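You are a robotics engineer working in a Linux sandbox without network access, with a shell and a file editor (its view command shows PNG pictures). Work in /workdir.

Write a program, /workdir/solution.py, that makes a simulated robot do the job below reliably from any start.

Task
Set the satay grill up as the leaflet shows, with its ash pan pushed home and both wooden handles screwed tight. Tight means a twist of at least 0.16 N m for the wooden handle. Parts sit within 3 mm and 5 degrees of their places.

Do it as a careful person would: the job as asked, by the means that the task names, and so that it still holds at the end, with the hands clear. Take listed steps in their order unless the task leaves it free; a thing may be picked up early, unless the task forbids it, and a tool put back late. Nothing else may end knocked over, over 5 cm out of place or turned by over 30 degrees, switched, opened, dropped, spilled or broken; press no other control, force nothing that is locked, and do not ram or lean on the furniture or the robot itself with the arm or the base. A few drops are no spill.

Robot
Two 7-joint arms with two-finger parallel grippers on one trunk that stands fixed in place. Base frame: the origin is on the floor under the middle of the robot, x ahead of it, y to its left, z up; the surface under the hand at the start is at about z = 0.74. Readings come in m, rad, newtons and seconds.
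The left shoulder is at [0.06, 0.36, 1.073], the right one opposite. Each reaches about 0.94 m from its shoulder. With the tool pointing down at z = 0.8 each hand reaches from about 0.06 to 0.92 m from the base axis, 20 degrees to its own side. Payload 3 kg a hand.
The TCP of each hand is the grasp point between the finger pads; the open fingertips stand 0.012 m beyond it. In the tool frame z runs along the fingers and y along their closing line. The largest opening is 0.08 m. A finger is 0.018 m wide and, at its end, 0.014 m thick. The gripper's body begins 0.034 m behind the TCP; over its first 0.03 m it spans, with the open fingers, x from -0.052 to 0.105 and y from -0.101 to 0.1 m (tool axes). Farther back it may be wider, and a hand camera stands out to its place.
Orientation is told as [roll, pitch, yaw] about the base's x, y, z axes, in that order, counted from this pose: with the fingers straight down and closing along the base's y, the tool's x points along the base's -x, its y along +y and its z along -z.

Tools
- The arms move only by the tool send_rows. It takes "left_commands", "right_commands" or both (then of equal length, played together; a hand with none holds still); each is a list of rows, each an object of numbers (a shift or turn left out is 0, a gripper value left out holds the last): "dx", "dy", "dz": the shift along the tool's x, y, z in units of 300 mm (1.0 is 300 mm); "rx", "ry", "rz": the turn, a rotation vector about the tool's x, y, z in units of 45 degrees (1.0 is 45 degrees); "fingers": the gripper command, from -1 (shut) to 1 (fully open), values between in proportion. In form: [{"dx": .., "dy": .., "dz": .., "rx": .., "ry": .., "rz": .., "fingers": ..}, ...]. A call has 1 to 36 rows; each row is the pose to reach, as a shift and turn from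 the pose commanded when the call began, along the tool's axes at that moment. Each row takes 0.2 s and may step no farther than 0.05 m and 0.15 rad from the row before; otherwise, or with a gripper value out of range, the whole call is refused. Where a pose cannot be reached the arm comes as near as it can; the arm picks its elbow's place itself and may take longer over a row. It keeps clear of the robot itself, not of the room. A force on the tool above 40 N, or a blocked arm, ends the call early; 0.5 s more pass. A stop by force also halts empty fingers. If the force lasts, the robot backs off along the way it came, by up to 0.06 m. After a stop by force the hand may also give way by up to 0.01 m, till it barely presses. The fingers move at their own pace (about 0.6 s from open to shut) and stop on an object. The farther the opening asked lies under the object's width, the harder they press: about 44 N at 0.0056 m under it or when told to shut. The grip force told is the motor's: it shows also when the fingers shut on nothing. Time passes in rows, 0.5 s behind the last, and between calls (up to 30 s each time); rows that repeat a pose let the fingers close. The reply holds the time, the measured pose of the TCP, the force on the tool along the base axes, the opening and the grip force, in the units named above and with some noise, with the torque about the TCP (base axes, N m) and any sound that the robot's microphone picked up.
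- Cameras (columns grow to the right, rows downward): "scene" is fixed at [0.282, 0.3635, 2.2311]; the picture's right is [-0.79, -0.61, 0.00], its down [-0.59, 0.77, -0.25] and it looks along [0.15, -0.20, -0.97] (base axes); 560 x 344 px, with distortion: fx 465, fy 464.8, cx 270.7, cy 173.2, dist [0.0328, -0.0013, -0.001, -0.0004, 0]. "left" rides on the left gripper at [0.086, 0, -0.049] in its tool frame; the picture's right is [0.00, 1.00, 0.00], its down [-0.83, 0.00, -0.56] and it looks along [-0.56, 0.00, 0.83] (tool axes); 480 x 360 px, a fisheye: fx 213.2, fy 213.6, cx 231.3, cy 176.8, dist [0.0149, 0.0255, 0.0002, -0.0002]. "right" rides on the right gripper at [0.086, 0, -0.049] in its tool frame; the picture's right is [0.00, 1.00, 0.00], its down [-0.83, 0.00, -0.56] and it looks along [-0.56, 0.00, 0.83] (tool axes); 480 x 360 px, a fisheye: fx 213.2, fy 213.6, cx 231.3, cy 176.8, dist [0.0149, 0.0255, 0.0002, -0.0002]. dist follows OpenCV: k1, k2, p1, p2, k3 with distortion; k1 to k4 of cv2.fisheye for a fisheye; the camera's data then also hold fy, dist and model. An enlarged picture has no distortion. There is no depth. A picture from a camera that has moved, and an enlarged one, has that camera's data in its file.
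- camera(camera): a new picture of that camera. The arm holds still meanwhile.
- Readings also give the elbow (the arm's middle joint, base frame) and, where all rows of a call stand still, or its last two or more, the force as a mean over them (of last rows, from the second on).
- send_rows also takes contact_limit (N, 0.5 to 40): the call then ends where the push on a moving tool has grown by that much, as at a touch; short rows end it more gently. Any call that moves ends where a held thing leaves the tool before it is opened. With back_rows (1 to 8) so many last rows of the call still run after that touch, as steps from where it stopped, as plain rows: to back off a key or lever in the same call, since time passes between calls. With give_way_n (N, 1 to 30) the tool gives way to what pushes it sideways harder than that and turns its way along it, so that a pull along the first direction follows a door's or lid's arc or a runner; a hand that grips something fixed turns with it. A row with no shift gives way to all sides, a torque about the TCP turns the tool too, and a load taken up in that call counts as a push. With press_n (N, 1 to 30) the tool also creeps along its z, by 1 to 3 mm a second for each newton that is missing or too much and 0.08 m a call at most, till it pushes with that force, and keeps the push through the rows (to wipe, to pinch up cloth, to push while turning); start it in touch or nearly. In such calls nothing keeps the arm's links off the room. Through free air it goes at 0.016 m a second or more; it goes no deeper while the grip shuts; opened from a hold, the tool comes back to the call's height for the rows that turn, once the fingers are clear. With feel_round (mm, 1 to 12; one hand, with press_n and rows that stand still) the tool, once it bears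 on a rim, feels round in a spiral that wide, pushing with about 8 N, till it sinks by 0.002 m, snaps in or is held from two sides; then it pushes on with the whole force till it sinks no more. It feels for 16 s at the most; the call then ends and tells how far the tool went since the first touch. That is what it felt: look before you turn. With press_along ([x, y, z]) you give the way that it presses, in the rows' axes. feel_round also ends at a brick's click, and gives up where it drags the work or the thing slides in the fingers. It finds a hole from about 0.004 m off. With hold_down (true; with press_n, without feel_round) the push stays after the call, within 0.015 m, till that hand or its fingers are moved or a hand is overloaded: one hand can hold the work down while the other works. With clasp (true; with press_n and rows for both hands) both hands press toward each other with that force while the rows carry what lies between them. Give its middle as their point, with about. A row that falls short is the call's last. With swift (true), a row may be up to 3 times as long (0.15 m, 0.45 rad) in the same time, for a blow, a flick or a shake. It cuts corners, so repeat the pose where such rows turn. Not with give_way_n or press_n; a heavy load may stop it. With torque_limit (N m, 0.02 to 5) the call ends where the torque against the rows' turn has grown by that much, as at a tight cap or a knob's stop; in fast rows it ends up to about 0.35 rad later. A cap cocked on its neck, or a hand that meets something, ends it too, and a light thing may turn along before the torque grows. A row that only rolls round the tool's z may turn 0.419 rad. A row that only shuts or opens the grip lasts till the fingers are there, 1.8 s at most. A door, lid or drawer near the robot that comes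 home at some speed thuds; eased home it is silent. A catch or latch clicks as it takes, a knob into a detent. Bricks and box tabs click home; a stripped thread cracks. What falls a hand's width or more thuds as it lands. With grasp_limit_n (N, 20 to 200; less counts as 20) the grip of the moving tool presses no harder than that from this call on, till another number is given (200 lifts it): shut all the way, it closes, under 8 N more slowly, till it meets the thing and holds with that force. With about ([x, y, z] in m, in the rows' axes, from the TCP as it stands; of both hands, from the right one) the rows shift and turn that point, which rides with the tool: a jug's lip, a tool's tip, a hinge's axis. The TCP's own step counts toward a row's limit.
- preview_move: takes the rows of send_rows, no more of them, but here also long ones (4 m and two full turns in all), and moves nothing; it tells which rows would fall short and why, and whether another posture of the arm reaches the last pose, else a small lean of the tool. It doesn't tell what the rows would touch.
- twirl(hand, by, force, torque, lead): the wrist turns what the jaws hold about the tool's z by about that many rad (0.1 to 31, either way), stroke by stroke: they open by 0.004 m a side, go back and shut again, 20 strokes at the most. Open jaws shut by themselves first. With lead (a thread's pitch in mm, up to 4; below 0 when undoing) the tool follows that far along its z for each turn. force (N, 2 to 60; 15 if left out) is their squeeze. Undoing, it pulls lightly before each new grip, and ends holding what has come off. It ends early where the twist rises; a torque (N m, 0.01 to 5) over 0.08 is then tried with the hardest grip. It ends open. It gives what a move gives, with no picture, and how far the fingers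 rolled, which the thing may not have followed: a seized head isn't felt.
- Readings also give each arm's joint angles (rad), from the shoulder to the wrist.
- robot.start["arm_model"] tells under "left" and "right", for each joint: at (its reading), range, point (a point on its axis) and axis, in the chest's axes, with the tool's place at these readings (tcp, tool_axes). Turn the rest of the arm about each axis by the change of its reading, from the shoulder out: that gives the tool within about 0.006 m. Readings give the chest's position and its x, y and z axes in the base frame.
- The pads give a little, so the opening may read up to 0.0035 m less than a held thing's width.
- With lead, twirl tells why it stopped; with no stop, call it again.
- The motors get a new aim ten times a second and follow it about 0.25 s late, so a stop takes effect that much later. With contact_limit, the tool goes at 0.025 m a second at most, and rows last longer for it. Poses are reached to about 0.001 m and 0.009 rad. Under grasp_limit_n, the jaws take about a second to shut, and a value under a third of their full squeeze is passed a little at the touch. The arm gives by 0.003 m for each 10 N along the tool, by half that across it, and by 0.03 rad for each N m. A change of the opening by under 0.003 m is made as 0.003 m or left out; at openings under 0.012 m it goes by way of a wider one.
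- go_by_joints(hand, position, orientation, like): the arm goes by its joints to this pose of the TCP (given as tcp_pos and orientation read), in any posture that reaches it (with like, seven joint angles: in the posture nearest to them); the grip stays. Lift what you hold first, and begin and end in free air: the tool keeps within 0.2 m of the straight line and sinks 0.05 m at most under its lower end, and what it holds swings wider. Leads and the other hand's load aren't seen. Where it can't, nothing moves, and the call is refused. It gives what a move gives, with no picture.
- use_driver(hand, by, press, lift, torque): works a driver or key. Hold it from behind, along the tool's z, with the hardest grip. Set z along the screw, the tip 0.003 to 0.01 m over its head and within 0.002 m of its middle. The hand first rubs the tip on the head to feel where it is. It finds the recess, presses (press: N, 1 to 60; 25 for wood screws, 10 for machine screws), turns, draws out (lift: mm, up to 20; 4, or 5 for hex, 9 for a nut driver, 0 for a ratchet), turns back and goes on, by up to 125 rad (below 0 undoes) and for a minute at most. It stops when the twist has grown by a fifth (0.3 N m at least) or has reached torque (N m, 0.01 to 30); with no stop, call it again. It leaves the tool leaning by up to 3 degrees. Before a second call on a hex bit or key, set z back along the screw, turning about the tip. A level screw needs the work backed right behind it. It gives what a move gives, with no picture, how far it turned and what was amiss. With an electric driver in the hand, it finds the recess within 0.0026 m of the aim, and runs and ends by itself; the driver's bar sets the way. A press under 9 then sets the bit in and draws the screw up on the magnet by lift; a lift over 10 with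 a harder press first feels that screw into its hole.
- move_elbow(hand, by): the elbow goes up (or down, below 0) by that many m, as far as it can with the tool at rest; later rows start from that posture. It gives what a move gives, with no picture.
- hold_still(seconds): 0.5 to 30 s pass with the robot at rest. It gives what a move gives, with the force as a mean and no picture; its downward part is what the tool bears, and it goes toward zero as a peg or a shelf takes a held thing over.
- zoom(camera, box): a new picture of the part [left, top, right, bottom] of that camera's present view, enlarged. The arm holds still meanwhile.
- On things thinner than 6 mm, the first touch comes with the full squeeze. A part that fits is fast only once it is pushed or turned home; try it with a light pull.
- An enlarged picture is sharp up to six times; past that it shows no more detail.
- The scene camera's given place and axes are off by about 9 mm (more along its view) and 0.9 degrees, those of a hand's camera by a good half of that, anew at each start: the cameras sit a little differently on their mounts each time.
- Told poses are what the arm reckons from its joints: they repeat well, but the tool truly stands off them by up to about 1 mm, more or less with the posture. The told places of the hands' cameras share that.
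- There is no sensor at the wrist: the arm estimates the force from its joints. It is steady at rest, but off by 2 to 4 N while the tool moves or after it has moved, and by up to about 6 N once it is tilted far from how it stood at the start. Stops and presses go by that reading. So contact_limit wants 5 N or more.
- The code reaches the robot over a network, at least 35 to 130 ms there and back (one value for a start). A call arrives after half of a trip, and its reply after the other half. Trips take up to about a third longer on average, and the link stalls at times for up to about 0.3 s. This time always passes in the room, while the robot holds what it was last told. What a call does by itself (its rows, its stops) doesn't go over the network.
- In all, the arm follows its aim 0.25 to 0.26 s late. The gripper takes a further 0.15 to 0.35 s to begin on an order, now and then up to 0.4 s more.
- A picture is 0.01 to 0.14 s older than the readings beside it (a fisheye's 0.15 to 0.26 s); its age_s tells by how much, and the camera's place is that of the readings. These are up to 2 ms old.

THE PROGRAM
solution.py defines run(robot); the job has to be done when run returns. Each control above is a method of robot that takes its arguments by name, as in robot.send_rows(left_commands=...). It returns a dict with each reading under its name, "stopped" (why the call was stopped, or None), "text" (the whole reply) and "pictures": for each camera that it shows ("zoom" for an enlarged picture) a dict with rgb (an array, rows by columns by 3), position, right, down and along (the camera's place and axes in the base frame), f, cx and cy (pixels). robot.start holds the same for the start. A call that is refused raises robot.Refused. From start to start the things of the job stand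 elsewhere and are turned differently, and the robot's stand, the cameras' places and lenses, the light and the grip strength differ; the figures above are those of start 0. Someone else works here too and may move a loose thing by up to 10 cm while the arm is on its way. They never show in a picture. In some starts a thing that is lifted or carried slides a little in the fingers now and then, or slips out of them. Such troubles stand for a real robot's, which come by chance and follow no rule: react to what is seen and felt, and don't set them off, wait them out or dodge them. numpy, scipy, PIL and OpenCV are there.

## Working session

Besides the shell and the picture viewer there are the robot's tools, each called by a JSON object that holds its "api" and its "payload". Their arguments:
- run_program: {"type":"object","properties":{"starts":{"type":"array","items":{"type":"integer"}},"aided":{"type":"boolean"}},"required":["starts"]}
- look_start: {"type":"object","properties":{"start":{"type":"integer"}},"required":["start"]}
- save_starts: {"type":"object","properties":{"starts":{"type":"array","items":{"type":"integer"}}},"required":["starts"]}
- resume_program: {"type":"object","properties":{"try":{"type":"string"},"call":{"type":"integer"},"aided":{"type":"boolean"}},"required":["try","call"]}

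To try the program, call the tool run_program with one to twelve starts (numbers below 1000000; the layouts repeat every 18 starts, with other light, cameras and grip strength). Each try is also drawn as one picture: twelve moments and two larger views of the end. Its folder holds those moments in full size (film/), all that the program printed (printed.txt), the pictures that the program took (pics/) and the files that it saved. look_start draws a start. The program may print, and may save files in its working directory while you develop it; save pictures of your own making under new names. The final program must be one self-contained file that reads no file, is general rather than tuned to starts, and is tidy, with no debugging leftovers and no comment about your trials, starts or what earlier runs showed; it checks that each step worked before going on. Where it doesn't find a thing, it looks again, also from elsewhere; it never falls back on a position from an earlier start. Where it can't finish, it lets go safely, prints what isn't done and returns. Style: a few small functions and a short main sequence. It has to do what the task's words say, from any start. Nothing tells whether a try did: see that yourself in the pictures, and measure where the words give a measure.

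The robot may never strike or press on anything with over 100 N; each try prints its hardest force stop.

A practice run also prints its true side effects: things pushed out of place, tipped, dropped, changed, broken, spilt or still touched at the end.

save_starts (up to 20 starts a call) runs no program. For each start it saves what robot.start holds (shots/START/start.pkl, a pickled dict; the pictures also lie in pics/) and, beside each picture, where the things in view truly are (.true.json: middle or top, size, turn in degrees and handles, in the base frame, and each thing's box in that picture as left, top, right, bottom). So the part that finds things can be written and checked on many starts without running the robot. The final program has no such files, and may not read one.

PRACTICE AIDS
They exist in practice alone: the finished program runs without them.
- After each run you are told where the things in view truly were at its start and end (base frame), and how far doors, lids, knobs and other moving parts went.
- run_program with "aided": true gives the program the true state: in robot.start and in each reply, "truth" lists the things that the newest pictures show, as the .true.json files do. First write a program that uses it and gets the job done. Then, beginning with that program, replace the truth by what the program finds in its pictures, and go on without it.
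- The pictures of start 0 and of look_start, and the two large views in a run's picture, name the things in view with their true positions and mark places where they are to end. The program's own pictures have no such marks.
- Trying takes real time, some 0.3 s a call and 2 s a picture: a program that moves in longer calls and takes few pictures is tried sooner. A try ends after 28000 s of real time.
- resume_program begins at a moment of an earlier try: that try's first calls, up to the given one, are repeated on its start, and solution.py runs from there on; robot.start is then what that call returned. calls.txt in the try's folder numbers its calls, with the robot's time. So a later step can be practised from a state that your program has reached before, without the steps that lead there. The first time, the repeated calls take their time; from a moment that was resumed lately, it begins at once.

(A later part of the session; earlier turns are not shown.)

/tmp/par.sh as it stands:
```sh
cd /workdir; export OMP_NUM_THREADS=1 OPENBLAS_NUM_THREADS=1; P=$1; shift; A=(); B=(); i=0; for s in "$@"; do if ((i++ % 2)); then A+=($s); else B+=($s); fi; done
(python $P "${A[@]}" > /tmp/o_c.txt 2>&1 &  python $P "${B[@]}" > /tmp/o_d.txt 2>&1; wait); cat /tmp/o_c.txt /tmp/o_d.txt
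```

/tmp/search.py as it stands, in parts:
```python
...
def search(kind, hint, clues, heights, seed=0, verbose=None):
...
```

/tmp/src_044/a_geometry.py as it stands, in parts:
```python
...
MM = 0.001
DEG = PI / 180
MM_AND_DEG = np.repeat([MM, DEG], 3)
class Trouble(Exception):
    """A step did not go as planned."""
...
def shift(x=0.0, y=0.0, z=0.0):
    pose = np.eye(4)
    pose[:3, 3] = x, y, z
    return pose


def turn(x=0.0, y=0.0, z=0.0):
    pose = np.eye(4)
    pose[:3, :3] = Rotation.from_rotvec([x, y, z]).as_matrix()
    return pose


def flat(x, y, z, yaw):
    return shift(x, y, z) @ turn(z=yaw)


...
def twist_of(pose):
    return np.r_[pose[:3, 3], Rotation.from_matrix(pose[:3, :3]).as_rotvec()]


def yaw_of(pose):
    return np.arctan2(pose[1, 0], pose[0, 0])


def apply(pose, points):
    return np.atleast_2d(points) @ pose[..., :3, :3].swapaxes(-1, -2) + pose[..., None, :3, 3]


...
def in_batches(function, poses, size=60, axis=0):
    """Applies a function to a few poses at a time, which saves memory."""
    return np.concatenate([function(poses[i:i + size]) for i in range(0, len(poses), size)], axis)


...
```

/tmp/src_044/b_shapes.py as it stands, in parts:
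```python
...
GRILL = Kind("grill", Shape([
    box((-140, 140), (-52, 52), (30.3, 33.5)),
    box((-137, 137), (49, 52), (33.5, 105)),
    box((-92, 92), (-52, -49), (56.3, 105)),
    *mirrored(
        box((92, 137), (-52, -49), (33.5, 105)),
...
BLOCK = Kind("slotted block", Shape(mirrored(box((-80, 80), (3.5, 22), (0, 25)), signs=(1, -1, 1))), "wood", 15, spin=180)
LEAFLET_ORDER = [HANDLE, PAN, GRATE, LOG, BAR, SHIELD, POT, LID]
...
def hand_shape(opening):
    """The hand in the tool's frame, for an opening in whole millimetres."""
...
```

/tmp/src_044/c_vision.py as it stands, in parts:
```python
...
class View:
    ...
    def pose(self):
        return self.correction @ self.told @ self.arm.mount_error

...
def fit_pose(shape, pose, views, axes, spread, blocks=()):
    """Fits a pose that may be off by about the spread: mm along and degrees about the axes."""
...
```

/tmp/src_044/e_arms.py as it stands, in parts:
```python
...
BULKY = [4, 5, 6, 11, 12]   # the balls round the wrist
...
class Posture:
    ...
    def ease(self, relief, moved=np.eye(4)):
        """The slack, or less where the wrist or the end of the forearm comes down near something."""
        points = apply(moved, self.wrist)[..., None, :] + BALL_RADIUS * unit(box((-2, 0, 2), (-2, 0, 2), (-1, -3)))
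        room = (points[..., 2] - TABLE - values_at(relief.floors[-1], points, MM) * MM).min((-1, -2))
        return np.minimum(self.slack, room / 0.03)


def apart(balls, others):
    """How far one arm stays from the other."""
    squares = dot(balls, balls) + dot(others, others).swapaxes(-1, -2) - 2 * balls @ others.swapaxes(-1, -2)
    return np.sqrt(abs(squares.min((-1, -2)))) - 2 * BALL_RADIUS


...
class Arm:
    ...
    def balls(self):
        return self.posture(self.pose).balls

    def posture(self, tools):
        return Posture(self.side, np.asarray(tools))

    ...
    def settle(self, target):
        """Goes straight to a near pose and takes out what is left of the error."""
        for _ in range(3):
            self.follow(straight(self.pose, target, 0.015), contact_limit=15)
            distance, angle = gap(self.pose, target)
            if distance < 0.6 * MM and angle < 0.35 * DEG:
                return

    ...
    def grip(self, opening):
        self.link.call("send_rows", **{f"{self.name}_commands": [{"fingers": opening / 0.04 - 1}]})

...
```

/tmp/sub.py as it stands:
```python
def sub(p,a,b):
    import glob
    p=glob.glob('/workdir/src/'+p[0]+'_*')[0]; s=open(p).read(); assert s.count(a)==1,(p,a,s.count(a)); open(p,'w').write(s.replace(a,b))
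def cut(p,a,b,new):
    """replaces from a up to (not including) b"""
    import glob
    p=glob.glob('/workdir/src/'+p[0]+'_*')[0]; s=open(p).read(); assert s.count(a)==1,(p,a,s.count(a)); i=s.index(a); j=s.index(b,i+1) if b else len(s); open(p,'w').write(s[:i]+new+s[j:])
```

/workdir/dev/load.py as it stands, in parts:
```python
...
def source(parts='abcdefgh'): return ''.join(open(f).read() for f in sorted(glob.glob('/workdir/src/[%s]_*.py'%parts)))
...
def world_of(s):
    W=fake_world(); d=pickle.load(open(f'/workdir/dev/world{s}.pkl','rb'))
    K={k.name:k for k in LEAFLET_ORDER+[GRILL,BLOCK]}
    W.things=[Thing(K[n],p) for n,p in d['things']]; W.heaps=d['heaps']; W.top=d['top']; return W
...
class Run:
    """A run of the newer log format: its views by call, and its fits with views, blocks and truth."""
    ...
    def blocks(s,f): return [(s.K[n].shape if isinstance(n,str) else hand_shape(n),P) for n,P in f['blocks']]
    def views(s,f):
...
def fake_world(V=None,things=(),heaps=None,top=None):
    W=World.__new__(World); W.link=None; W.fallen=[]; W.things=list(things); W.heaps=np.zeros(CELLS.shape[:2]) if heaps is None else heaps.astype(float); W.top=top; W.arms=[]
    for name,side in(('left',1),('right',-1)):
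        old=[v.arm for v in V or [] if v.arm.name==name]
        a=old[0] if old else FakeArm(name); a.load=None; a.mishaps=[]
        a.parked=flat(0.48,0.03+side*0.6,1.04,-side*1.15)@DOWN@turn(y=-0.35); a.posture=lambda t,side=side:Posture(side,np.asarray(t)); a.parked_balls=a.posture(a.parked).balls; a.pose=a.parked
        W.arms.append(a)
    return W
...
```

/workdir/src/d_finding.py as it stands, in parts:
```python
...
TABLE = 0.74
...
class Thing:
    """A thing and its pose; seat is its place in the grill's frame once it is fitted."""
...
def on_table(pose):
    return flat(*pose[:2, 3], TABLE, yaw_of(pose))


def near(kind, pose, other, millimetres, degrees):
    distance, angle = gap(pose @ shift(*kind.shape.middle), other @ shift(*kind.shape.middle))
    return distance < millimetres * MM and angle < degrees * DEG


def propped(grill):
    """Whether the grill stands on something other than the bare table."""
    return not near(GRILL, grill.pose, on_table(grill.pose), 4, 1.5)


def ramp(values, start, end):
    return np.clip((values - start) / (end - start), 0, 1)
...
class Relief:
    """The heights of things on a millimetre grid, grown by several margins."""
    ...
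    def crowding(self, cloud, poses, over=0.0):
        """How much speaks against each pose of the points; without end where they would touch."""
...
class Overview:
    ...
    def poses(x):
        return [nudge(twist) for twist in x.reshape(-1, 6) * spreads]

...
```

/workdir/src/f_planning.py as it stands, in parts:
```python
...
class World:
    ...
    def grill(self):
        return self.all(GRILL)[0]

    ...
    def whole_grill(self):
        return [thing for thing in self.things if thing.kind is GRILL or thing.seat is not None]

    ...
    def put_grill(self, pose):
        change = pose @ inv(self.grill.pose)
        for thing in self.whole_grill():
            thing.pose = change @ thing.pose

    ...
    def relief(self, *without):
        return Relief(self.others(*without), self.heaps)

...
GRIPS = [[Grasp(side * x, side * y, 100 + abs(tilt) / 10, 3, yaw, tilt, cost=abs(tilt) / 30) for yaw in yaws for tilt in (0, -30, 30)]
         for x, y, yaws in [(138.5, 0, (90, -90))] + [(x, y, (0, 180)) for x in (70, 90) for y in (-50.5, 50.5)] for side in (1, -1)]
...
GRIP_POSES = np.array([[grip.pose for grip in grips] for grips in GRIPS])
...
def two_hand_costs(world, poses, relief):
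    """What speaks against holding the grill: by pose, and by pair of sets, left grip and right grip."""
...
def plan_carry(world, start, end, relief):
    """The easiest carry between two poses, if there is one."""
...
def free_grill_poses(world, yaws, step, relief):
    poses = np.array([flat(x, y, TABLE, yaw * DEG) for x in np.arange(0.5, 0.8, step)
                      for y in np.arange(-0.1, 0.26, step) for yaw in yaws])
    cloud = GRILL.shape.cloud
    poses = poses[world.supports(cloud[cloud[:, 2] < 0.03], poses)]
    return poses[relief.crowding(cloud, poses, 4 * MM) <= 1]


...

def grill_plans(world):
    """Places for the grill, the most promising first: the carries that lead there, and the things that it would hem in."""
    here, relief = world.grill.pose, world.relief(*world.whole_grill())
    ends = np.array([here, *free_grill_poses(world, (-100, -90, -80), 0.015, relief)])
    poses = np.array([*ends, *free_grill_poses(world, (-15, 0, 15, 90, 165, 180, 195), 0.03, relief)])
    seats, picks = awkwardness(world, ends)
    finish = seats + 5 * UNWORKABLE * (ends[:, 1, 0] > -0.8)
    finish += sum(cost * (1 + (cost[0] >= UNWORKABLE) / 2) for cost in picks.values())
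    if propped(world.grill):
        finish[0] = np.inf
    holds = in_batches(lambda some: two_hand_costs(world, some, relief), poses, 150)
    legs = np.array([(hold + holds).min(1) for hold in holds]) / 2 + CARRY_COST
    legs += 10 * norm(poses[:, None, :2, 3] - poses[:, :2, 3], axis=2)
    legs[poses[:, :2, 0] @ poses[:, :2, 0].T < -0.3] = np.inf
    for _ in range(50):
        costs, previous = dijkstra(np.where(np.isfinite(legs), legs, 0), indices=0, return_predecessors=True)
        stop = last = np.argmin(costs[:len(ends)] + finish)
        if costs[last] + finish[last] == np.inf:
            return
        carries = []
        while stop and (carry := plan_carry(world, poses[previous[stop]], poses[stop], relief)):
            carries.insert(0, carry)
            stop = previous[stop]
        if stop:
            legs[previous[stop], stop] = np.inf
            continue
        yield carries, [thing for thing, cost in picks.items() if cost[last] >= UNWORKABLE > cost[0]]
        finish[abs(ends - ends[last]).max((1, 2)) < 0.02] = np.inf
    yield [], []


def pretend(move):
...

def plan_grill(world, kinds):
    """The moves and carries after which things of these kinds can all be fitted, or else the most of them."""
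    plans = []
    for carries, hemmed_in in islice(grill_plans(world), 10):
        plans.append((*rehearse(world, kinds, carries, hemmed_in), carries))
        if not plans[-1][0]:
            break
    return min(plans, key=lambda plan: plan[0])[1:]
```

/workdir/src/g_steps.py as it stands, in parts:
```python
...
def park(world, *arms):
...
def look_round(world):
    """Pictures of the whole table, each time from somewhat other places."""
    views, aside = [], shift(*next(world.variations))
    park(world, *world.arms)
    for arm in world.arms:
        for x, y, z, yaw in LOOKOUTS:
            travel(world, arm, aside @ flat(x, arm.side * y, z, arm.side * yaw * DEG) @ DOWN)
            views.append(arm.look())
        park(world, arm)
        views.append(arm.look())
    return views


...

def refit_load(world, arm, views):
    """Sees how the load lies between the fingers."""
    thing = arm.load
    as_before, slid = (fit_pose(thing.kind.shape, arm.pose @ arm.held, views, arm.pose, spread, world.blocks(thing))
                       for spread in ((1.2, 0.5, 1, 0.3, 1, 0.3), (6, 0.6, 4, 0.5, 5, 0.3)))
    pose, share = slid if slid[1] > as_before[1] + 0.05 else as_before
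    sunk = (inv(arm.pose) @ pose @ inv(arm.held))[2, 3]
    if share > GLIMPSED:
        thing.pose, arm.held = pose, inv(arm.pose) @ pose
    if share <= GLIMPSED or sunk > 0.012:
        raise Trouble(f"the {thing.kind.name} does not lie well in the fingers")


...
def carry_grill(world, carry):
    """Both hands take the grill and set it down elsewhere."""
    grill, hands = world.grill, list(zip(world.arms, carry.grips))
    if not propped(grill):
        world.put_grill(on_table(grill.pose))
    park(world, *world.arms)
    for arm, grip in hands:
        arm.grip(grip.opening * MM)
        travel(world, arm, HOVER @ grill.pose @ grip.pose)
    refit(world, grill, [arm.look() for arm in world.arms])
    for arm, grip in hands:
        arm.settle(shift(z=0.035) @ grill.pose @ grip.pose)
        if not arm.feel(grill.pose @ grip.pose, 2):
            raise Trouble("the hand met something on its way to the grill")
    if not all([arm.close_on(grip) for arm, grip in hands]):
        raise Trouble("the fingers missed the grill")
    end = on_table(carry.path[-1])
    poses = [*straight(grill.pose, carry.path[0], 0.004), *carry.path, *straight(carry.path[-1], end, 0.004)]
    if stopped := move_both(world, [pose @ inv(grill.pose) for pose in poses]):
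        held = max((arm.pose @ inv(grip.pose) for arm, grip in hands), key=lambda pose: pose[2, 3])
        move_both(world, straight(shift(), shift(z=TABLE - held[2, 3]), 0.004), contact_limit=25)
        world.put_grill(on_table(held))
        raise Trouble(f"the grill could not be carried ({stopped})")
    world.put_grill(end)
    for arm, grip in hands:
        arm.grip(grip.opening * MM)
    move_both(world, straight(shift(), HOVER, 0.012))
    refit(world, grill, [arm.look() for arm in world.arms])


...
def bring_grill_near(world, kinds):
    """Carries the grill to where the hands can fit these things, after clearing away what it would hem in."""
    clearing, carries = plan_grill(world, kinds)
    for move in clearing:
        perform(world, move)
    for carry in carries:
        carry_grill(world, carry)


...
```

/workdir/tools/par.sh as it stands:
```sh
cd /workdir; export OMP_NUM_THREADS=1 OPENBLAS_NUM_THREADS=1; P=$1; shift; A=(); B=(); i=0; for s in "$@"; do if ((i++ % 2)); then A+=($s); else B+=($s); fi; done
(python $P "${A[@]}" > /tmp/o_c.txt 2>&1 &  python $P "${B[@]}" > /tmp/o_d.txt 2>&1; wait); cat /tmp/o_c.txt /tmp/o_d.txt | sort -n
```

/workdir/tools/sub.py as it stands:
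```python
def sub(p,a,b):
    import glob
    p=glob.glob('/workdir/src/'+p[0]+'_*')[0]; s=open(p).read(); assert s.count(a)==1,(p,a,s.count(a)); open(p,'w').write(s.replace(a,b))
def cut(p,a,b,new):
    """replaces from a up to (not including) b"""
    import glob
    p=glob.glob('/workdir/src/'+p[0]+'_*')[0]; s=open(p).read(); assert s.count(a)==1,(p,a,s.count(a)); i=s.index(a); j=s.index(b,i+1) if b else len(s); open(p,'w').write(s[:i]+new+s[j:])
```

View /tmp/w79.png

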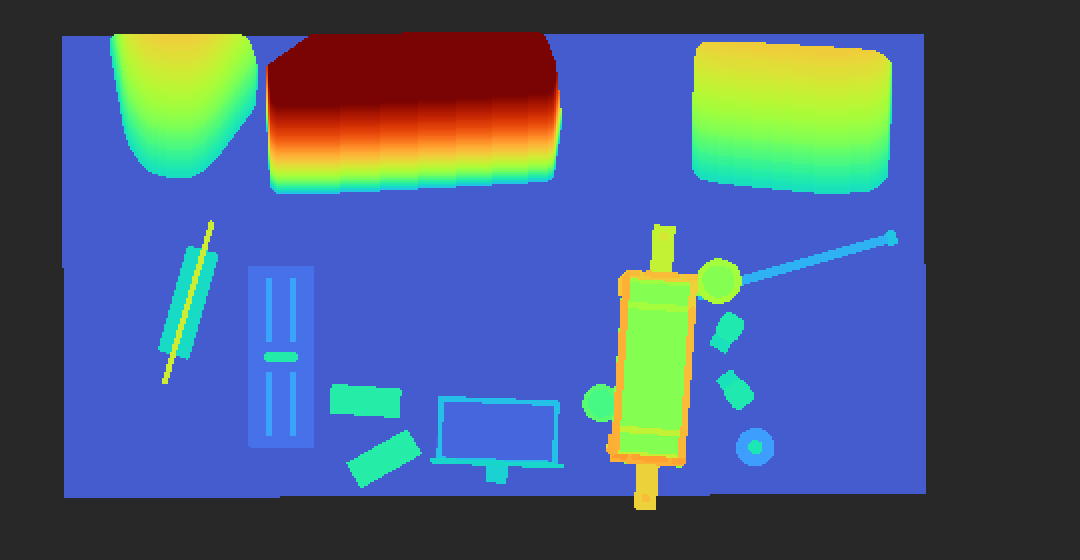

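```bash
cd /workdir; cat > /tmp/y4.py <<'E'
exec(open('/workdir/dev/load.py').read()); exec(source('abcdefg'))
W=world_of(1079); W.untight=None
here=W.grill.pose; relief=W.relief(*W.whole_grill())
print(np.round(here[:3,3],3), np.round(twist_of(inv(on_table(here))@here)/MM_AND_DEG,1))
for name,P in (('tilted',here),('level',on_table(here))):
    c=two_hand_costs(W,np.array([P]),relief)[0].reshape(len(GRIPS),6,6)
    print(name,np.isfinite(c).sum((1,2)),np.round(c.min((1,2)),1))
ends=free_grill_poses(W,(-100,-90,-80),0.015,relief); mids=free_grill_poses(W,(-15,0,15,90,165,180,195),0.03,relief)
print(len(ends),len(mids))
h0=two_hand_costs(W,np.array([here]),relief)[0]
for name,P in (('ends',ends),('mids',mids)):
    H=in_batches(lambda some: two_hand_costs(W,some,relief),P,150); l=(H+h0).min(1)
    print(name,np.isfinite(l).sum())
    for i in np.argsort(l)[:5]:
        if np.isfinite(l[i]): print('   ',np.round(P[i][:2,3],3),round(yaw_of(P[i])/DEG),round(l[i],1),plan_carry(W,here,P[i],relief) is not None)
cloud=GRILL.shape.cloud
for lift in (0.015,0.035,0.06): print(lift,relief.crowding(cloud,shift(z=lift)@here))
E
python /tmp/y4.py
```

```text
[ 0.612 -0.089  0.752] [-0.   0.  12.3  3.   3.9 -0.1]
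tilted [0 0 0 0 0 0 0 0 0 0 0 0] [inf inf inf inf inf inf inf inf inf inf inf inf]
level [0 0 0 0 0 0 0 0 0 0 0 0] [inf inf inf inf inf inf inf inf inf inf inf inf]
498 109
ends 0
mids 0
0.015 [1.]
0.035 [0.]
0.06 [0.]
```

```bash
cd /workdir; cat > /tmp/y5.py <<'E'
exec(open('/workdir/dev/load.py').read()); exec(source('abcdefg'))
W=world_of(1079); W.untight=None; world=W
here=W.grill.pose; relief=W.relief(*W.whole_grill())
def detail(poses):
    hand, own = hand_shape(14).cloud, Relief(world.whole_grill(), 0 * world.heaps)
    fixed = np.array([[grip.cost + own.crowding(hand_shape(grip.opening).cloud, world.grill.pose @ grip.pose)[0] for grip in grips] for grips in GRIPS])
    opposite = np.arange(len(GRIPS)) ^ 1; postures=[]; E=[]
    for arm, walls in zip(world.arms, (slice(None), opposite)):
        tools = poses[:, None, None] @ GRIP_POSES[walls]
        postures.append(arm.posture(tools)); E.append(postures[-1].ease(relief)[0])
    L,R=postures; out=[]
    for w in range(10):
        for a in range(6):
            for b in range(6):
                ones,others=L.balls[0,w,a],R.balls[0,w,b]
                room=min(apart(ones,others),apart(ones[BULKY],others[BULKY])-0.03)
                out.append((min(room-0.03,(E[0][w,a]-0.15)/20,(E[1][w,b]-0.15)/20),w,a,b,round(room,3),round(E[0][w,a],2),round(E[1][w,b],2),fixed[w,a],fixed[w^1,b]))
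    out=[o for o in out if np.isfinite(o[-1]+o[-2])]
    for o in sorted(out,reverse=True)[:5]: print('  ',np.round(o,3).tolist())
for name,P in (('tilted',here),('level',on_table(here)),('a',flat(0.62,-0.1,TABLE,0)),('b',flat(0.62,-0.07,TABLE,0)),('c',flat(0.59,-0.1,TABLE,0))):
    print(name); detail(np.array([P]))
E
python /tmp/y5.py; python - <<'E'
exec(open('/workdir/dev/load.py').read()); exec(source('abcdefg'))
st=pickle.load(open('/workdir/runs/044_start1016/state078.pkl','rb')); K={k.name:k for k in LEAFLET_ORDER+[GRILL,BLOCK]}
W=fake_world(None,[Thing(K[n],p) for n,p,_ in st['things']],st['heaps'],st['top']); W.untight=None
print(np.round(W.grill.pose[:3,3],3),yaw_of(W.grill.pose)/DEG)
cl,ca=plan_grill(W,LEAFLET_ORDER[:4])
for c in ca: print(np.round(c.path[-1][:3,3],3),round(yaw_of(c.path[-1])/DEG),[[ (i,j) for i,G in enumerate(GRIPS) for j,g in enumerate(G) if g is x] for x in c.grips])
E
```

```text
tilted
level
a
b
c
[0.701 0.166 0.74 ] 87.39354873229306
[ 0.62 -0.1   0.8 ] 0 [[(8, 3)], [(9, 1)]]
[0.74  0.17  0.775] -100 [[(7, 1)], [(6, 3)]]
```

```bash
cd /workdir; python - <<'E'
exec(open('/workdir/tools/sub.py').read())
sub('g','''    if not propped(grill):
        world.put_grill(on_table(grill.pose))
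    park(world, *world.arms)
''','''    park(world, *world.arms)
''')
sub('g','''        arm.settle(shift(z=0.035) @ grill.pose @ grip.pose)
''','''        arm.settle(grill.pose @ shift(z=0.035) @ grip.pose)
''')
sub('g','''    clearing, carries = plan_grill(world, kinds)
    for move in clearing:
''','''    standing, level = world.grill.pose, on_table(world.grill.pose)
    propped = not near(GRILL, standing, level, 4, 1.5)
    world.put_grill(level)
    clearing, carries = plan_grill(world, kinds, may_stay=not propped)
    if propped:
        world.put_grill(standing)
    for move in clearing:
''')
sub('d','''def propped(grill):
    """Whether the grill stands on something other than the bare table."""
    return not near(GRILL, grill.pose, on_table(grill.pose), 4, 1.5)


''','')
sub('f','''    if propped(world.grill):
        finish[0] = np.inf
''','''    if not may_stay:
        finish[0] = np.inf
''')
sub('f','def grill_plans(world):','def grill_plans(world, may_stay):')
sub('f','''        finish[abs(ends - ends[last]).max((1, 2)) < 0.02] = np.inf
    yield [], []
''','''        finish[abs(ends - ends[last]).max((1, 2)) < 0.02] = np.inf
    if may_stay:
        yield [], []
''')
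sub('f','def plan_grill(world, kinds):','def plan_grill(world, kinds, may_stay):')
sub('f','islice(grill_plans(world), 10)','islice(grill_plans(world, may_stay), 10)')
sub('f','''            break
    return min(plans, key=lambda plan: plan[0])[1:]''','''            break
    if not plans:
        raise Trouble("no way was found to carry the grill")
    return min(plans, key=lambda plan: plan[0])[1:]''')
E
grep -rn "plan_grill\|grill_plans" /tmp/reh.sh /tmp/*.py tools dev/*.py 2>/dev/null | grep -v final_ | head; cat /tmp/reh.sh
cat > /tmp/y6.py <<'E'
exec(open('/workdir/dev/load.py').read()); exec(source('abcdefg'))
for s in sys.argv[1:]:
    W=world_of(int(s)); W.untight=None; W.put_grill(on_table(W.grill.pose)); t=time.time()
    cl,ca=plan_grill(W,LEAFLET_ORDER[:4],False)
    print(s,'%.0fs'%(time.time()-t),[m.thing.kind.name for m in cl])
    for c in ca: print(np.round(c.path[-1][:3,3],3),round(yaw_of(c.path[-1])/DEG),[[ (i,j) for i,G in enumerate(GRIPS) for j,g in enumerate(G) if g is x] for x in c.grips])
E
bash /tmp/par.sh /tmp/y6.py 1079 1111; ls runs/*/fits.pkl | wc -l; ls runs/*/fits.pkl | tail -40 | cut -d/ -f2 | xargs
```

```text
/tmp/l5.py:4:carries,h=plan_grill(W)
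/tmp/u3.py:13:    car,hem=plan_grill(W); print(len(car),[t.kind.name for t in hem])
/tmp/u5.py:20:  W=stock('023_start89',670); ims=[draw_world(W)]; t0=time.time(); car,hem=plan_grill(W); print(len(car),hem,time.time()-t0)
/tmp/w3.py:6:W=state('/workdir/runs/030_start226/state161.pkl'); cl,ca=plan_grill(W,LEAFLET_ORDER[:4]); print(fm(W.grill.pose),cl)
/tmp/y2.py:15:    t=time.time(); clearing,carries=plan_grill(W,LEAFLET_ORDER[:4])
cd /workdir; export OMP_NUM_THREADS=1 OPENBLAS_NUM_THREADS=1; A=(); B=(); i=0; for s in "$@"; do if ((i++ % 2)); then A+=($s); else B+=($s); fi; done
(python /tmp/t9.py "${A[@]}" > /tmp/o_c.txt 2>&1 &  python /tmp/t9.py "${B[@]}" > /tmp/o_d.txt 2>&1; wait); cat /tmp/o_c.txt /tmp/o_d.txt | sort -n
1111 20s []
[0.74  0.17  0.775] -100 [[(7, 1)], [(6, 3)]]
1079 17s []
[0.74  0.17  0.775] -100 [[(7, 1)], [(6, 3)]]
86
023_start89 024_start89 025_start89 026_start89 027_start36 027_start46 027_start47 027_start52 028_start38 028_start44 028_start48 028_start53 029_start57 029_start58 029_start63 029_start68 030_start216 030_start217 030_start218 030_start221 030_start223 030_start224 030_start226 030_start227 030_start228 030_start233 031_start217 031_start234 031_start237 031_start238 031_start240 031_start241 031_start243 031_start246 031_start247 031_start248 031_start249 031_start251 038_start1009 042_start1009
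```

```bash
cd /workdir; python - <<'E'
import glob,re,numpy as np
Z=[]
for f in glob.glob('/workdir/runs/03[01]_*/log.txt'):
    for l in open(f):
        m=re.search(r'fit (own|side) grill q (\S+) chg (\[.*?\])',l)
        if m and float(m[2])>0.25: Z.append(eval(m[3]))
Z=np.array(Z); print(len(Z),np.percentile(abs(Z[:,2]),[50,90,99,100]),np.percentile(np.hypot(Z[:,3],Z[:,4]),[50,90,99,100]))
E
cat > /tmp/y7.py <<'E'
exec(open('/workdir/dev/load.py').read()); exec(source('abcdefg'))
for run in sys.argv[1:]:
    R=Run(run); n=0
    for f in R.fits:
        if f['who']!='refit_load': continue
        try: V=R.views(f); B=R.blocks(f)
        except Exception as e: print(run,f['call'],'skip',repr(e)); continue
        k=f['kind']; A=f['axes']; held=inv(A)@f['init']; n+=1
        p0,q0=fit_pose(k.shape,f['init'],V,A,(1.2,0.5,1,0.3,1,0.3),B)
        S=[fit_pose(k.shape,A@turn(y=a*DEG)@held,V,A,(6,0.6,4,0.5,5,0.3),B) for a in (0,-15,15)]
        old=S[0] if S[0][1]>q0+0.05 else (p0,q0); new=max(S,key=lambda s:s[1]); new=new if new[1]>q0+0.05 else (p0,q0)
        if not near(k,old[0],new[0],1,1.5):
            tw=lambda p:np.round(twist_of(inv(A)@p@inv(held))/MM_AND_DEG,1)[[0,2,4]].tolist()
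            er=lambda p:None if f['true'] is None else round(norm(apply(p,k.shape.middle)[0]-f['true'])/MM,1)
            print(run,f['call'],k.name,len(V),'q0 %.2f old %.2f new %.2f'%(q0,old[1],new[1]),tw(old[0]),tw(new[0]),'err',er(old[0]),er(new[0]),flush=True)
    print(run,n,'fits',flush=True)
E
timeout 560 bash /tmp/par.sh /tmp/y7.py 031_start217 031_start234 031_start237 031_start238 031_start240 031_start241 031_start243 031_start246 031_start247 031_start248 031_start249 031_start251
```

```text
1001 [0.7 2.2 3.4 3.7] [0.1        0.2236068  0.36055513 0.4472136 ]
031_start234 3 fits
031_start238 6 fits
031_start241 38 skewer bar 1 q0 0.90 old 0.90 new 0.95 [0.0, 0.4, -0.6] [-0.5, 2.3, -4.1] err 0.9 2.0
031_start241 7 fits
031_start246 38 skewer bar 1 q0 0.91 old 0.91 new 0.97 [0.1, 0.1, -0.6] [-0.2, 1.1, -3.9] err 0.7 1.8
031_start246 8 fits
031_start248 39 skewer bar 1 q0 0.91 old 0.91 new 0.97 [-0.0, -0.3, -0.3] [-2.3, -2.0, -6.5] err 2.5 4.2
031_start248 8 fits
031_start251 7 fits
031_start217 12 fits
031_start237 7 fits
031_start240 7 fits
031_start243 8 fits
031_start247 7 fits
031_start249 37 skewer bar 1 q0 0.86 old 0.86 new 0.96 [-0.0, -0.2, -0.6] [0.7, -0.1, -3.7] err 0.6 0.6
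031_start249 10 fits
```

```bash
cd /workdir; sed -i 's/near(GRILL, standing, level, 4, 1.5)/near(GRILL, standing, level, 6, 1)/' src/g_steps.py
timeout 570 bash /tmp/par.sh /tmp/y7.py 030_start216 030_start217 030_start218 030_start221 030_start223 030_start224 030_start226 030_start227 030_start228 030_start233
```

```text
030_start217 39 skip IndexError('list index out of range')
030_start217 42 skip IndexError('list index out of range')
030_start217 59 skip IndexError('list index out of range')
030_start217 62 skip IndexError('list index out of range')
030_start217 83 skip IndexError('list index out of range')
030_start217 85 skip IndexError('list index out of range')
030_start217 103 skip IndexError('list index out of range')
030_start217 106 skip IndexError('list index out of range')
030_start217 120 skip IndexError('list index out of range')
030_start217 124 skip IndexError('list index out of range')
030_start217 147 skip IndexError('list index out of range')
030_start217 214 skip IndexError('list index out of range')
030_start217 218 skip IndexError('list index out of range')
030_start217 223 skip IndexError('list index out of range')
030_start217 240 skip IndexError('list index out of range')
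030_start217 243 skip IndexError('list index out of range')
030_start217 249 skip IndexError('list index out of range')
030_start217 262 skip IndexError('list index out of range')
030_start217 265 skip IndexError('list index out of range')
030_start217 271 skip IndexError('list index out of range')
030_start217 284 skip IndexError('list index out of range')
030_start217 287 skip IndexError('list index out of range')
030_start217 292 skip IndexError('list index out of range')
030_start217 309 skip IndexError('list index out of range')
030_start217 312 skip IndexError('list index out of range')
030_start217 316 skip IndexError('list index out of range')
030_start217 320 skip IndexError('list index out of range')
030_start217 333 skip IndexError('list index out of range')
030_start217 336 skip IndexError('list index out of range')
030_start217 341 skip IndexError('list index out of range')
030_start217 346 skip IndexError('list index out of range')
030_start217 0 fits
030_start221 39 skip IndexError('list index out of range')
030_start221 41 skip IndexError('list index out of range')
030_start221 80 skip IndexError('list index out of range')
030_start221 83 skip IndexError('list index out of range')
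030_start221 100 skip IndexError('list index out of range')
030_start221 103 skip IndexError('list index out of range')
030_start221 124 skip IndexError('list index out of range')
030_start221 126 skip IndexError('list index out of range')
030_start221 143 skip IndexError('list index out of range')
030_start221 147 skip IndexError('list index out of range')
030_start221 169 skip IndexError('list index out of range')
030_start221 172 skip IndexError('list index out of range')
030_start221 177 skip IndexError('list index out of range')
030_start221 180 skip IndexError('list index out of range')
030_start221 183 skip IndexError('list index out of range')
030_start221 231 skip IndexError('list index out of range')
030_start221 234 skip IndexError('list index out of range')
030_start221 238 skip IndexError('list index out of range')
030_start221 251 skip IndexError('list index out of range')
030_start221 254 skip IndexError('list index out of range')
030_start221 258 skip IndexError('list index out of range')
030_start221 273 skip IndexError('list index out of range')
030_start221 276 skip IndexError('list index out of range')
030_start221 280 skip IndexError('list index out of range')
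030_start221 294 skip IndexError('list index out of range')
030_start221 297 skip IndexError('list index out of range')
030_start221 303 skip IndexError('list index out of range')
030_start221 319 skip IndexError('list index out of range')
030_start221 322 skip IndexError('list index out of range')
030_start221 328 skip IndexError('list index out of range')
030_start221 343 skip IndexError('list index out of range')
030_start221 346 skip IndexError('list index out of range')
030_start221 351 skip IndexError('list index out of range')
030_start221 366 skip IndexError('list index out of range')
030_start221 369 skip IndexError('list index out of range')
030_start221 372 skip IndexError('list index out of range')
030_start221 378 skip IndexError('list index out of range')
030_start221 393 skip IndexError('list index out of range')
030_start221 396 skip IndexError('list index out of range')
030_start221 401 skip IndexError('list index out of range')
030_start221 416 skip IndexError('list index out of range')
030_start221 419 skip IndexError('list index out of range')
030_start221 425 skip IndexError('list index out of range')
030_start221 433 skip IndexError('list index out of range')
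030_start221 433 skip IndexError('list index out of range')
030_start221 433 skip IndexError('list index out of range')
030_start221 433 skip IndexError('list index out of range')
030_start221 433 skip IndexError('list index out of range')
030_start221 433 skip IndexError('list index out of range')
030_start221 433 skip IndexError('list index out of range')
030_start221 433 skip IndexError('list index out of range')
030_start221 433 skip IndexError('list index out of range')
030_start221 433 skip IndexError('list index out of range')
030_start221 433 skip IndexError('list index out of range')
030_start221 0 fits
030_start224 88 skip IndexError('list index out of range')
030_start224 91 skip IndexError('list index out of range')
030_start224 105 skip IndexError('list index out of range')
030_start224 109 skip IndexError('list index out of range')
030_start224 133 skip IndexError('list index out of range')
030_start224 136 skip IndexError('list index out of range')
030_start224 157 skip IndexError('list index out of range')
030_start224 161 skip IndexError('list index out of range')
030_start224 183 skip IndexError('list index out of range')
030_start224 186 skip IndexError('list index out of range')
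030_start224 190 skip IndexError('list index out of range')
030_start224 252 skip IndexError('list index out of range')
030_start224 255 skip IndexError('list index out of range')
030_start224 259 skip IndexError('list index out of range')
030_start224 263 skip IndexError('list index out of range')
030_start224 276 skip IndexError('list index out of range')
030_start224 279 skip IndexError('list index out of range')
030_start224 285 skip IndexError('list index out of range')
030_start224 300 skip IndexError('list index out of range')
030_start224 303 skip IndexError('list index out of range')
030_start224 309 skip IndexError('list index out of range')
030_start224 324 skip IndexError('list index out of range')
030_start224 327 skip IndexError('list index out of range')
030_start224 332 skip IndexError('list index out of range')
030_start224 347 skip IndexError('list index out of range')
030_start224 350 skip IndexError('list index out of range')
030_start224 353 skip IndexError('list index out of range')
030_start224 359 skip IndexError('list index out of range')
030_start224 375 skip IndexError('list index out of range')
030_start224 378 skip IndexError('list index out of range')
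030_start224 384 skip IndexError('list index out of range')
030_start224 401 skip IndexError('list index out of range')
030_start224 404 skip IndexError('list index out of range')
030_start224 408 skip IndexError('list index out of range')
030_start224 424 skip IndexError('list index out of range')
030_start224 427 skip IndexError('list index out of range')
030_start224 433 skip IndexError('list index out of range')
030_start224 441 skip IndexError('list index out of range')
030_start224 441 skip IndexError('list index out of range')
030_start224 441 skip IndexError('list index out of range')
030_start224 441 skip IndexError('list index out of range')
030_start224 441 skip IndexError('list index out of range')
030_start224 441 skip IndexError('list index out of range')
030_start224 441 skip IndexError('list index out of range')
030_start224 441 skip IndexError('list index out of range')
030_start224 441 skip IndexError('list index out of range')
030_start224 441 skip IndexError('list index out of range')
030_start224 441 skip IndexError('list index out of range')
030_start224 0 fits
030_start227 87 skip IndexError('list index out of range')
030_start227 90 skip IndexError('list index out of range')
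030_start227 107 skip IndexError('list index out of range')
030_start227 153 skip IndexError('list index out of range')
030_start227 157 skip IndexError('list index out of range')
030_start227 179 skip IndexError('list index out of range')
030_start227 181 skip IndexError('list index out of range')
030_start227 194 skip IndexError('list index out of range')
030_start227 197 skip IndexError('list index out of range')
030_start227 217 skip IndexError('list index out of range')
030_start227 261 skip IndexError('list index out of range')
030_start227 264 skip IndexError('list index out of range')
030_start227 286 skip IndexError('list index out of range')
030_start227 289 skip IndexError('list index out of range')
030_start227 294 skip IndexError('list index out of range')
030_start227 309 skip IndexError('list index out of range')
030_start227 312 skip IndexError('list index out of range')
030_start227 316 skip IndexError('list index out of range')
030_start227 331 skip IndexError('list index out of range')
030_start227 334 skip IndexError('list index out of range')
030_start227 338 skip IndexError('list index out of range')
030_start227 352 skip IndexError('list index out of range')
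030_start227 355 skip IndexError('list index out of range')
030_start227 359 skip IndexError('list index out of range')
030_start227 376 skip IndexError('list index out of range')
030_start227 379 skip IndexError('list index out of range')
030_start227 384 skip IndexError('list index out of range')
030_start227 388 skip IndexError('list index out of range')
030_start227 403 skip IndexError('list index out of range')
030_start227 406 skip IndexError('list index out of range')
030_start227 411 skip IndexError('list index out of range')
030_start227 418 skip IndexError('list index out of range')
030_start227 421 skip IndexError('list index out of range')
030_start227 426 skip IndexError('list index out of range')
030_start227 431 skip IndexError('list index out of range')
030_start227 436 skip IndexError('list index out of range')
030_start227 439 skip IndexError('list index out of range')
030_start227 444 skip IndexError('list index out of range')
030_start227 451 skip IndexError('list index out of range')
030_start227 454 skip IndexError('list index out of range')
030_start227 457 skip IndexError('list index out of range')
030_start227 464 skip IndexError('list index out of range')
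030_start227 467 skip IndexError('list index out of range')
030_start227 470 skip IndexError('list index out of range')
030_start227 476 skip IndexError('list index out of range')
030_start227 479 skip IndexError('list index out of range')
030_start227 484 skip IndexError('list index out of range')
030_start227 490 skip IndexError('list index out of range')
030_start227 494 skip IndexError('list index out of range')
030_start227 543 skip IndexError('list index out of range')
030_start227 545 skip IndexError('list index out of range')
030_start227 561 skip IndexError('list index out of range')
030_start227 564 skip IndexError('list index out of range')
030_start227 568 skip IndexError('list index out of range')
030_start227 583 skip IndexError('list index out of range')
030_start227 586 skip IndexError('list index out of range')
030_start227 589 skip IndexError('list index out of range')
030_start227 595 skip IndexError('list index out of range')
030_start227 612 skip IndexError('list index out of range')
030_start227 615 skip IndexError('list index out of range')
030_start227 618 skip IndexError('list index out of range')
030_start227 623 skip IndexError('list index out of range')
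030_start227 636 skip IndexError('list index out of range')
030_start227 639 skip IndexError('list index out of range')
030_start227 645 skip IndexError('list index out of range')
030_start227 653 skip IndexError('list index out of range')
030_start227 653 skip IndexError('list index out of range')
030_start227 653 skip IndexError('list index out of range')
030_start227 653 skip IndexError('list index out of range')
030_start227 653 skip IndexError('list index out of range')
030_start227 653 skip IndexError('list index out of range')
030_start227 653 skip IndexError('list index out of range')
030_start227 653 skip IndexError('list index out of range')
030_start227 653 skip IndexError('list index out of range')
030_start227 653 skip IndexError('list index out of range')
030_start227 653 skip IndexError('list index out of range')
030_start227 0 fits
030_start233 57 skip IndexError('list index out of range')
030_start233 60 skip IndexError('list index out of range')
030_start233 78 skip IndexError('list index out of range')
030_start233 82 skip IndexError('list index out of range')
030_start233 86 skip IndexError('list index out of range')
030_start233 107 skip IndexError('list index out of range')
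030_start233 110 skip IndexError('list index out of range')
030_start233 128 skip IndexError('list index out of range')
030_start233 131 skip IndexError('list index out of range')
030_start233 148 skip IndexError('list index out of range')
030_start233 151 skip IndexError('list index out of range')
030_start233 171 skip IndexError('list index out of range')
030_start233 174 skip IndexError('list index out of range')
030_start233 180 skip IndexError('list index out of range')
030_start233 195 skip IndexError('list index out of range')
030_start233 198 skip IndexError('list index out of range')
030_start233 202 skip IndexError('list index out of range')
030_start233 208 skip IndexError('list index out of range')
030_start233 221 skip IndexError('list index out of range')
030_start233 224 skip IndexError('list index out of range')
030_start233 230 skip IndexError('list index out of range')
030_start233 245 skip IndexError('list index out of range')
030_start233 248 skip IndexError('list index out of range')
030_start233 254 skip IndexError('list index out of range')
030_start233 270 skip IndexError('list index out of range')
030_start233 273 skip IndexError('list index out of range')
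030_start233 276 skip IndexError('list index out of range')
030_start233 282 skip IndexError('list index out of range')
030_start233 296 skip IndexError('list index out of range')
030_start233 299 skip IndexError('list index out of range')
030_start233 304 skip IndexError('list index out of range')
030_start233 320 skip IndexError('list index out of range')
030_start233 323 skip IndexError('list index out of range')
030_start233 327 skip IndexError('list index out of range')
030_start233 333 skip IndexError('list index out of range')
030_start233 349 skip IndexError('list index out of range')
030_start233 353 skip IndexError('list index out of range')
030_start233 358 skip IndexError('list index out of range')
030_start233 410 skip IndexError('list index out of range')
030_start233 413 skip IndexError('list index out of range')
< truncated lines 254-282 >
...nge')
030_start216 168 skip IndexError('list index out of range')
030_start216 183 skip IndexError('list index out of range')
030_start216 186 skip IndexError('list index out of range')
030_start216 192 skip IndexError('list index out of range')
030_start216 205 skip IndexError('list index out of range')
030_start216 208 skip IndexError('list index out of range')
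030_start216 214 skip IndexError('list index out of range')
030_start216 309 skip IndexError('list index out of range')
030_start216 312 skip IndexError('list index out of range')
030_start216 316 skip IndexError('list index out of range')
030_start216 320 skip IndexError('list index out of range')
030_start216 337 skip IndexError('list index out of range')
030_start216 340 skip IndexError('list index out of range')
030_start216 343 skip IndexError('list index out of range')
030_start216 349 skip IndexError('list index out of range')
030_start216 362 skip IndexError('list index out of range')
030_start216 365 skip IndexError('list index out of range')
030_start216 371 skip IndexError('list index out of range')
030_start216 374 skip IndexError('list index out of range')
030_start216 379 skip IndexError('list index out of range')
030_start216 384 skip IndexError('list index out of range')
030_start216 389 skip IndexError('list index out of range')
030_start216 393 skip IndexError('list index out of range')
030_start216 410 skip IndexError('list index out of range')
030_start216 413 skip IndexError('list index out of range')
030_start216 417 skip IndexError('list index out of range')
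030_start216 430 skip IndexError('list index out of range')
030_start216 433 skip IndexError('list index out of range')
030_start216 439 skip IndexError('list index out of range')
030_start216 447 skip IndexError('list index out of range')
030_start216 447 skip IndexError('list index out of range')
030_start216 447 skip IndexError('list index out of range')
030_start216 447 skip IndexError('list index out of range')
030_start216 447 skip IndexError('list index out of range')
030_start216 447 skip IndexError('list index out of range')
030_start216 447 skip IndexError('list index out of range')
030_start216 447 skip IndexError('list index out of range')
030_start216 447 skip IndexError('list index out of range')
030_start216 447 skip IndexError('list index out of range')
030_start216 447 skip IndexError('list index out of range')
030_start216 0 fits
030_start218 40 skip IndexError('list index out of range')
030_start218 43 skip IndexError('list index out of range')
030_start218 81 skip IndexError('list index out of range')
030_start218 83 skip IndexError('list index out of range')
030_start218 100 skip IndexError('list index out of range')
030_start218 103 skip IndexError('list index out of range')
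030_start218 108 skip IndexError('list index out of range')
030_start218 131 skip IndexError('list index out of range')
030_start218 134 skip IndexError('list index out of range')
030_start218 149 skip IndexError('list index out of range')
030_start218 152 skip IndexError('list index out of range')
030_start218 173 skip IndexError('list index out of range')
030_start218 177 skip IndexError('list index out of range')
030_start218 183 skip IndexError('list index out of range')
030_start218 197 skip IndexError('list index out of range')
030_start218 200 skip IndexError('list index out of range')
030_start218 205 skip IndexError('list index out of range')
030_start218 218 skip IndexError('list index out of range')
030_start218 222 skip IndexError('list index out of range')
030_start218 228 skip IndexError('list index out of range')
030_start218 242 skip IndexError('list index out of range')
030_start218 245 skip IndexError('list index out of range')
030_start218 251 skip IndexError('list index out of range')
030_start218 266 skip IndexError('list index out of range')
030_start218 269 skip IndexError('list index out of range')
030_start218 274 skip IndexError('list index out of range')
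030_start218 280 skip IndexError('list index out of range')
030_start218 295 skip IndexError('list index out of range')
030_start218 297 skip IndexError('list index out of range')
030_start218 315 skip IndexError('list index out of range')
030_start218 318 skip IndexError('list index out of range')
030_start218 324 skip IndexError('list index out of range')
030_start218 339 skip IndexError('list index out of range')
030_start218 342 skip IndexError('list index out of range')
030_start218 347 skip IndexError('list index out of range')
030_start218 353 skip IndexError('list index out of range')
030_start218 368 skip IndexError('list index out of range')
030_start218 371 skip IndexError('list index out of range')
030_start218 377 skip IndexError('list index out of range')
030_start218 391 skip IndexError('list index out of range')
030_start218 394 skip IndexError('list index out of range')
030_start218 400 skip IndexError('list index out of range')
030_start218 408 skip IndexError('list index out of range')
030_start218 408 skip IndexError('list index out of range')
030_start218 408 skip IndexError('list index out of range')
030_start218 408 skip IndexError('list index out of range')
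030_start218 408 skip IndexError('list index out of range')
030_start218 408 skip IndexError('list index out of range')
030_start218 408 skip IndexError('list index out of range')
030_start218 408 skip IndexError('list index out of range')
030_start218 408 skip IndexError('list index out of range')
030_start218 408 skip IndexError('list index out of range')
030_start218 408 skip IndexError('list index out of range')
030_start218 0 fits
030_start223 91 skip IndexError('list index out of range')
030_start223 94 skip IndexError('list index out of range')
030_start223 111 skip IndexError('list index out of range')
030_start223 115 skip IndexError('list index out of range')
030_start223 138 skip IndexError('list index out of range')
030_start223 140 skip IndexError('list index out of range')
030_start223 156 skip IndexError('list index out of range')
030_start223 159 skip IndexError('list index out of range')
030_start223 217 skip IndexError('list index out of range')
030_start223 220 skip IndexError('list index out of range')
030_start223 226 skip IndexError('list index out of range')
030_start223 243 skip IndexError('list index out of range')
030_start223 246 skip IndexError('list index out of range')
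030_start223 252 skip IndexError('list index out of range')
030_start223 265 skip IndexError('list index out of range')
030_start223 268 skip IndexError('list index out of range')
030_start223 272 skip IndexError('list index out of range')
030_start223 286 skip IndexError('list index out of range')
030_start223 288 skip IndexError('list index out of range')
030_start223 303 skip IndexError('list index out of range')
030_start223 306 skip IndexError('list index out of range')
030_start223 312 skip IndexError('list index out of range')
030_start223 327 skip IndexError('list index out of range')
030_start223 330 skip IndexError('list index out of range')
030_start223 335 skip IndexError('list index out of range')
030_start223 341 skip IndexError('list index out of range')
030_start223 356 skip IndexError('list index out of range')
030_start223 359 skip IndexError('list index out of range')
030_start223 365 skip IndexError('list index out of range')
030_start223 378 skip IndexError('list index out of range')
030_start223 381 skip IndexError('list index out of range')
030_start223 385 skip IndexError('list index out of range')
030_start223 389 skip IndexError('list index out of range')
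030_start223 405 skip IndexError('list index out of range')
030_start223 410 skip IndexError('list index out of range')
030_start223 414 skip IndexError('list index out of range')
030_start223 427 skip IndexError('list index out of range')
030_start223 430 skip IndexError('list index out of range')
030_start223 435 skip IndexError('list index out of range')
030_start223 441 skip IndexError('list index out of range')
030_start223 449 skip IndexError('list index out of range')
030_start223 449 skip IndexError('list index out of range')
030_start223 449 skip IndexError('list index out of range')
030_start223 449 skip IndexError('list index out of range')
030_start223 449 skip IndexError('list index out of range')
030_start223 449 skip IndexError('list index out of range')
030_start223 449 skip IndexError('list index out of range')
030_start223 449 skip IndexError('list index out of range')
030_start223 449 skip IndexError('list index out of range')
030_start223 449 skip IndexError('list index out of range')
030_start223 449 skip IndexError('list index out of range')
030_start223 0 fits
030_start226 39 skip IndexError('list index out of range')
030_start226 41 skip IndexError('list index out of range')
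030_start226 58 skip IndexError('list index out of range')
030_start226 60 skip IndexError('list index out of range')
030_start226 404 skip IndexError('list index out of range')
030_start226 406 skip IndexError('list index out of range')
030_start226 421 skip IndexError('list index out of range')
030_start226 424 skip IndexError('list index out of range')
030_start226 444 skip IndexError('list index out of range')
030_start226 446 skip IndexError('list index out of range')
030_start226 462 skip IndexError('list index out of range')
030_start226 464 skip IndexError('list index out of range')
030_start226 481 skip IndexError('list index out of range')
030_start226 484 skip IndexError('list index out of range')
030_start226 487 skip IndexError('list index out of range')
030_start226 507 skip IndexError('list index out of range')
030_start226 510 skip IndexError('list index out of range')
030_start226 514 skip IndexError('list index out of range')
030_start226 530 skip IndexError('list index out of range')
030_start226 533 skip IndexError('list index out of range')
030_start226 539 skip IndexError('list index out of range')
030_start226 552 skip IndexError('list index out of range')
030_start226 555 skip IndexError('list index out of range')
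030_start226 559 skip IndexError('list index out of range')
030_start226 572 skip IndexError('list index out of range')
030_start226 575 skip IndexError('list index out of range')
030_start226 580 skip IndexError('list index out of range')
030_start226 595 skip IndexError('list index out of range')
030_start226 598 skip IndexError('list index out of range')
030_start226 603 skip IndexError('list index out of range')
030_start226 609 skip IndexError('list index out of range')
030_start226 624 skip IndexError('list index out of range')
030_start226 627 skip IndexError('list index out of range')
030_start226 630 skip IndexError('list index out of range')
030_start226 636 skip IndexError('list index out of range')
030_start226 653 skip IndexError('list index out of range')
030_start226 656 skip IndexError('list index out of range')
030_start226 662 skip IndexError('list index out of range')
030_start226 736 skip IndexError('list index out of range')
030_start226 739 skip IndexError('list index out of range')
030_start226 745 skip IndexError('list index out of range')
030_start226 758 skip IndexError('list index out of range')
030_start226 761 skip IndexError('list index out of range')
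030_start226 766 skip IndexError('list index out of range')
030_start226 774 skip IndexError('list index out of range')
030_start226 774 skip IndexError('list index out of range')
030_start226 774 skip IndexError('list index out of range')
030_start226 774 skip IndexError('list index out of range')
030_start226 774 skip IndexError('list index out of range')
030_start226 774 skip IndexError('list index out of range')
030_start226 774 skip IndexError('list index out of range')
030_start226 774 skip IndexError('list index out of range')
030_start226 774 skip IndexError('list index out of range')
030_start226 774 skip IndexError('list index out of range')
030_start226 774 skip IndexError('list index out of range')
030_start226 0 fits
030_start228 41 skip IndexError('list index out of range')
030_start228 45 skip IndexError('list index out of range')
030_start228 62 skip IndexError('list index out of range')
030_start228 65 skip IndexError('list index out of range')
030_start228 85 skip IndexError('list index out of range')
030_start228 87 skip IndexError('list index out of range')
030_start228 100 skip IndexError('list index out of range')
030_start228 103 skip IndexError('list index out of range')
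030_start228 129 skip IndexError('list index out of range')
030_start228 132 skip IndexError('list index out of range')
030_start228 136 skip IndexError('list index out of range')
030_start228 155 skip IndexError('list index out of range')
030_start228 158 skip IndexError('list index out of range')
030_start228 164 skip IndexError('list index out of range')
030_start228 178 skip IndexError('list index out of range')
030_start228 181 skip IndexError('list index out of range')
030_start228 185 skip IndexError('list index out of range')
030_start228 200 skip IndexError('list index out of range')
030_start228 203 skip IndexError('list index out of range')
030_start228 207 skip IndexError('list index out of range')
030_start228 220 skip IndexError('list index out of range')
030_start228 223 skip IndexError('list index out of range')
030_start228 228 skip IndexError('list index out of range')
030_start228 232 skip IndexError('list index out of range')
030_start228 248 skip IndexError('list index out of range')
030_start228 250 skip IndexError('list index out of range')
030_start228 269 skip IndexError('list index out of range')
030_start228 272 skip IndexError('list index out of range')
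030_start228 276 skip IndexError('list index out of range')
030_start228 289 skip IndexError('list index out of range')
030_start228 292 skip IndexError('list index out of range')
030_start228 296 skip IndexError('list index out of range')
030_start228 309 skip IndexError('list index out of range')
030_start228 314 skip IndexError('list index out of range')
030_start228 318 skip IndexError('list index out of range')
030_start228 335 skip IndexError('list index out of range')
030_start228 338 skip IndexError('list index out of range')
030_start228 342 skip IndexError('list index out of range')
030_start228 351 skip IndexError('list index out of range')
030_start228 351 skip IndexError('list index out of range')
030_start228 351 skip IndexError('list index out of range')
030_start228 351 skip IndexError('list index out of range')
030_start228 351 skip IndexError('list index out of range')
030_start228 351 skip IndexError('list index out of range')
030_start228 351 skip IndexError('list index out of range')
030_start228 351 skip IndexError('list index out of range')
030_start228 351 skip IndexError('list index out of range')
030_start228 351 skip IndexError('list index out of range')
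030_start228 351 skip IndexError('list index out of range')
030_start228 0 fits
```

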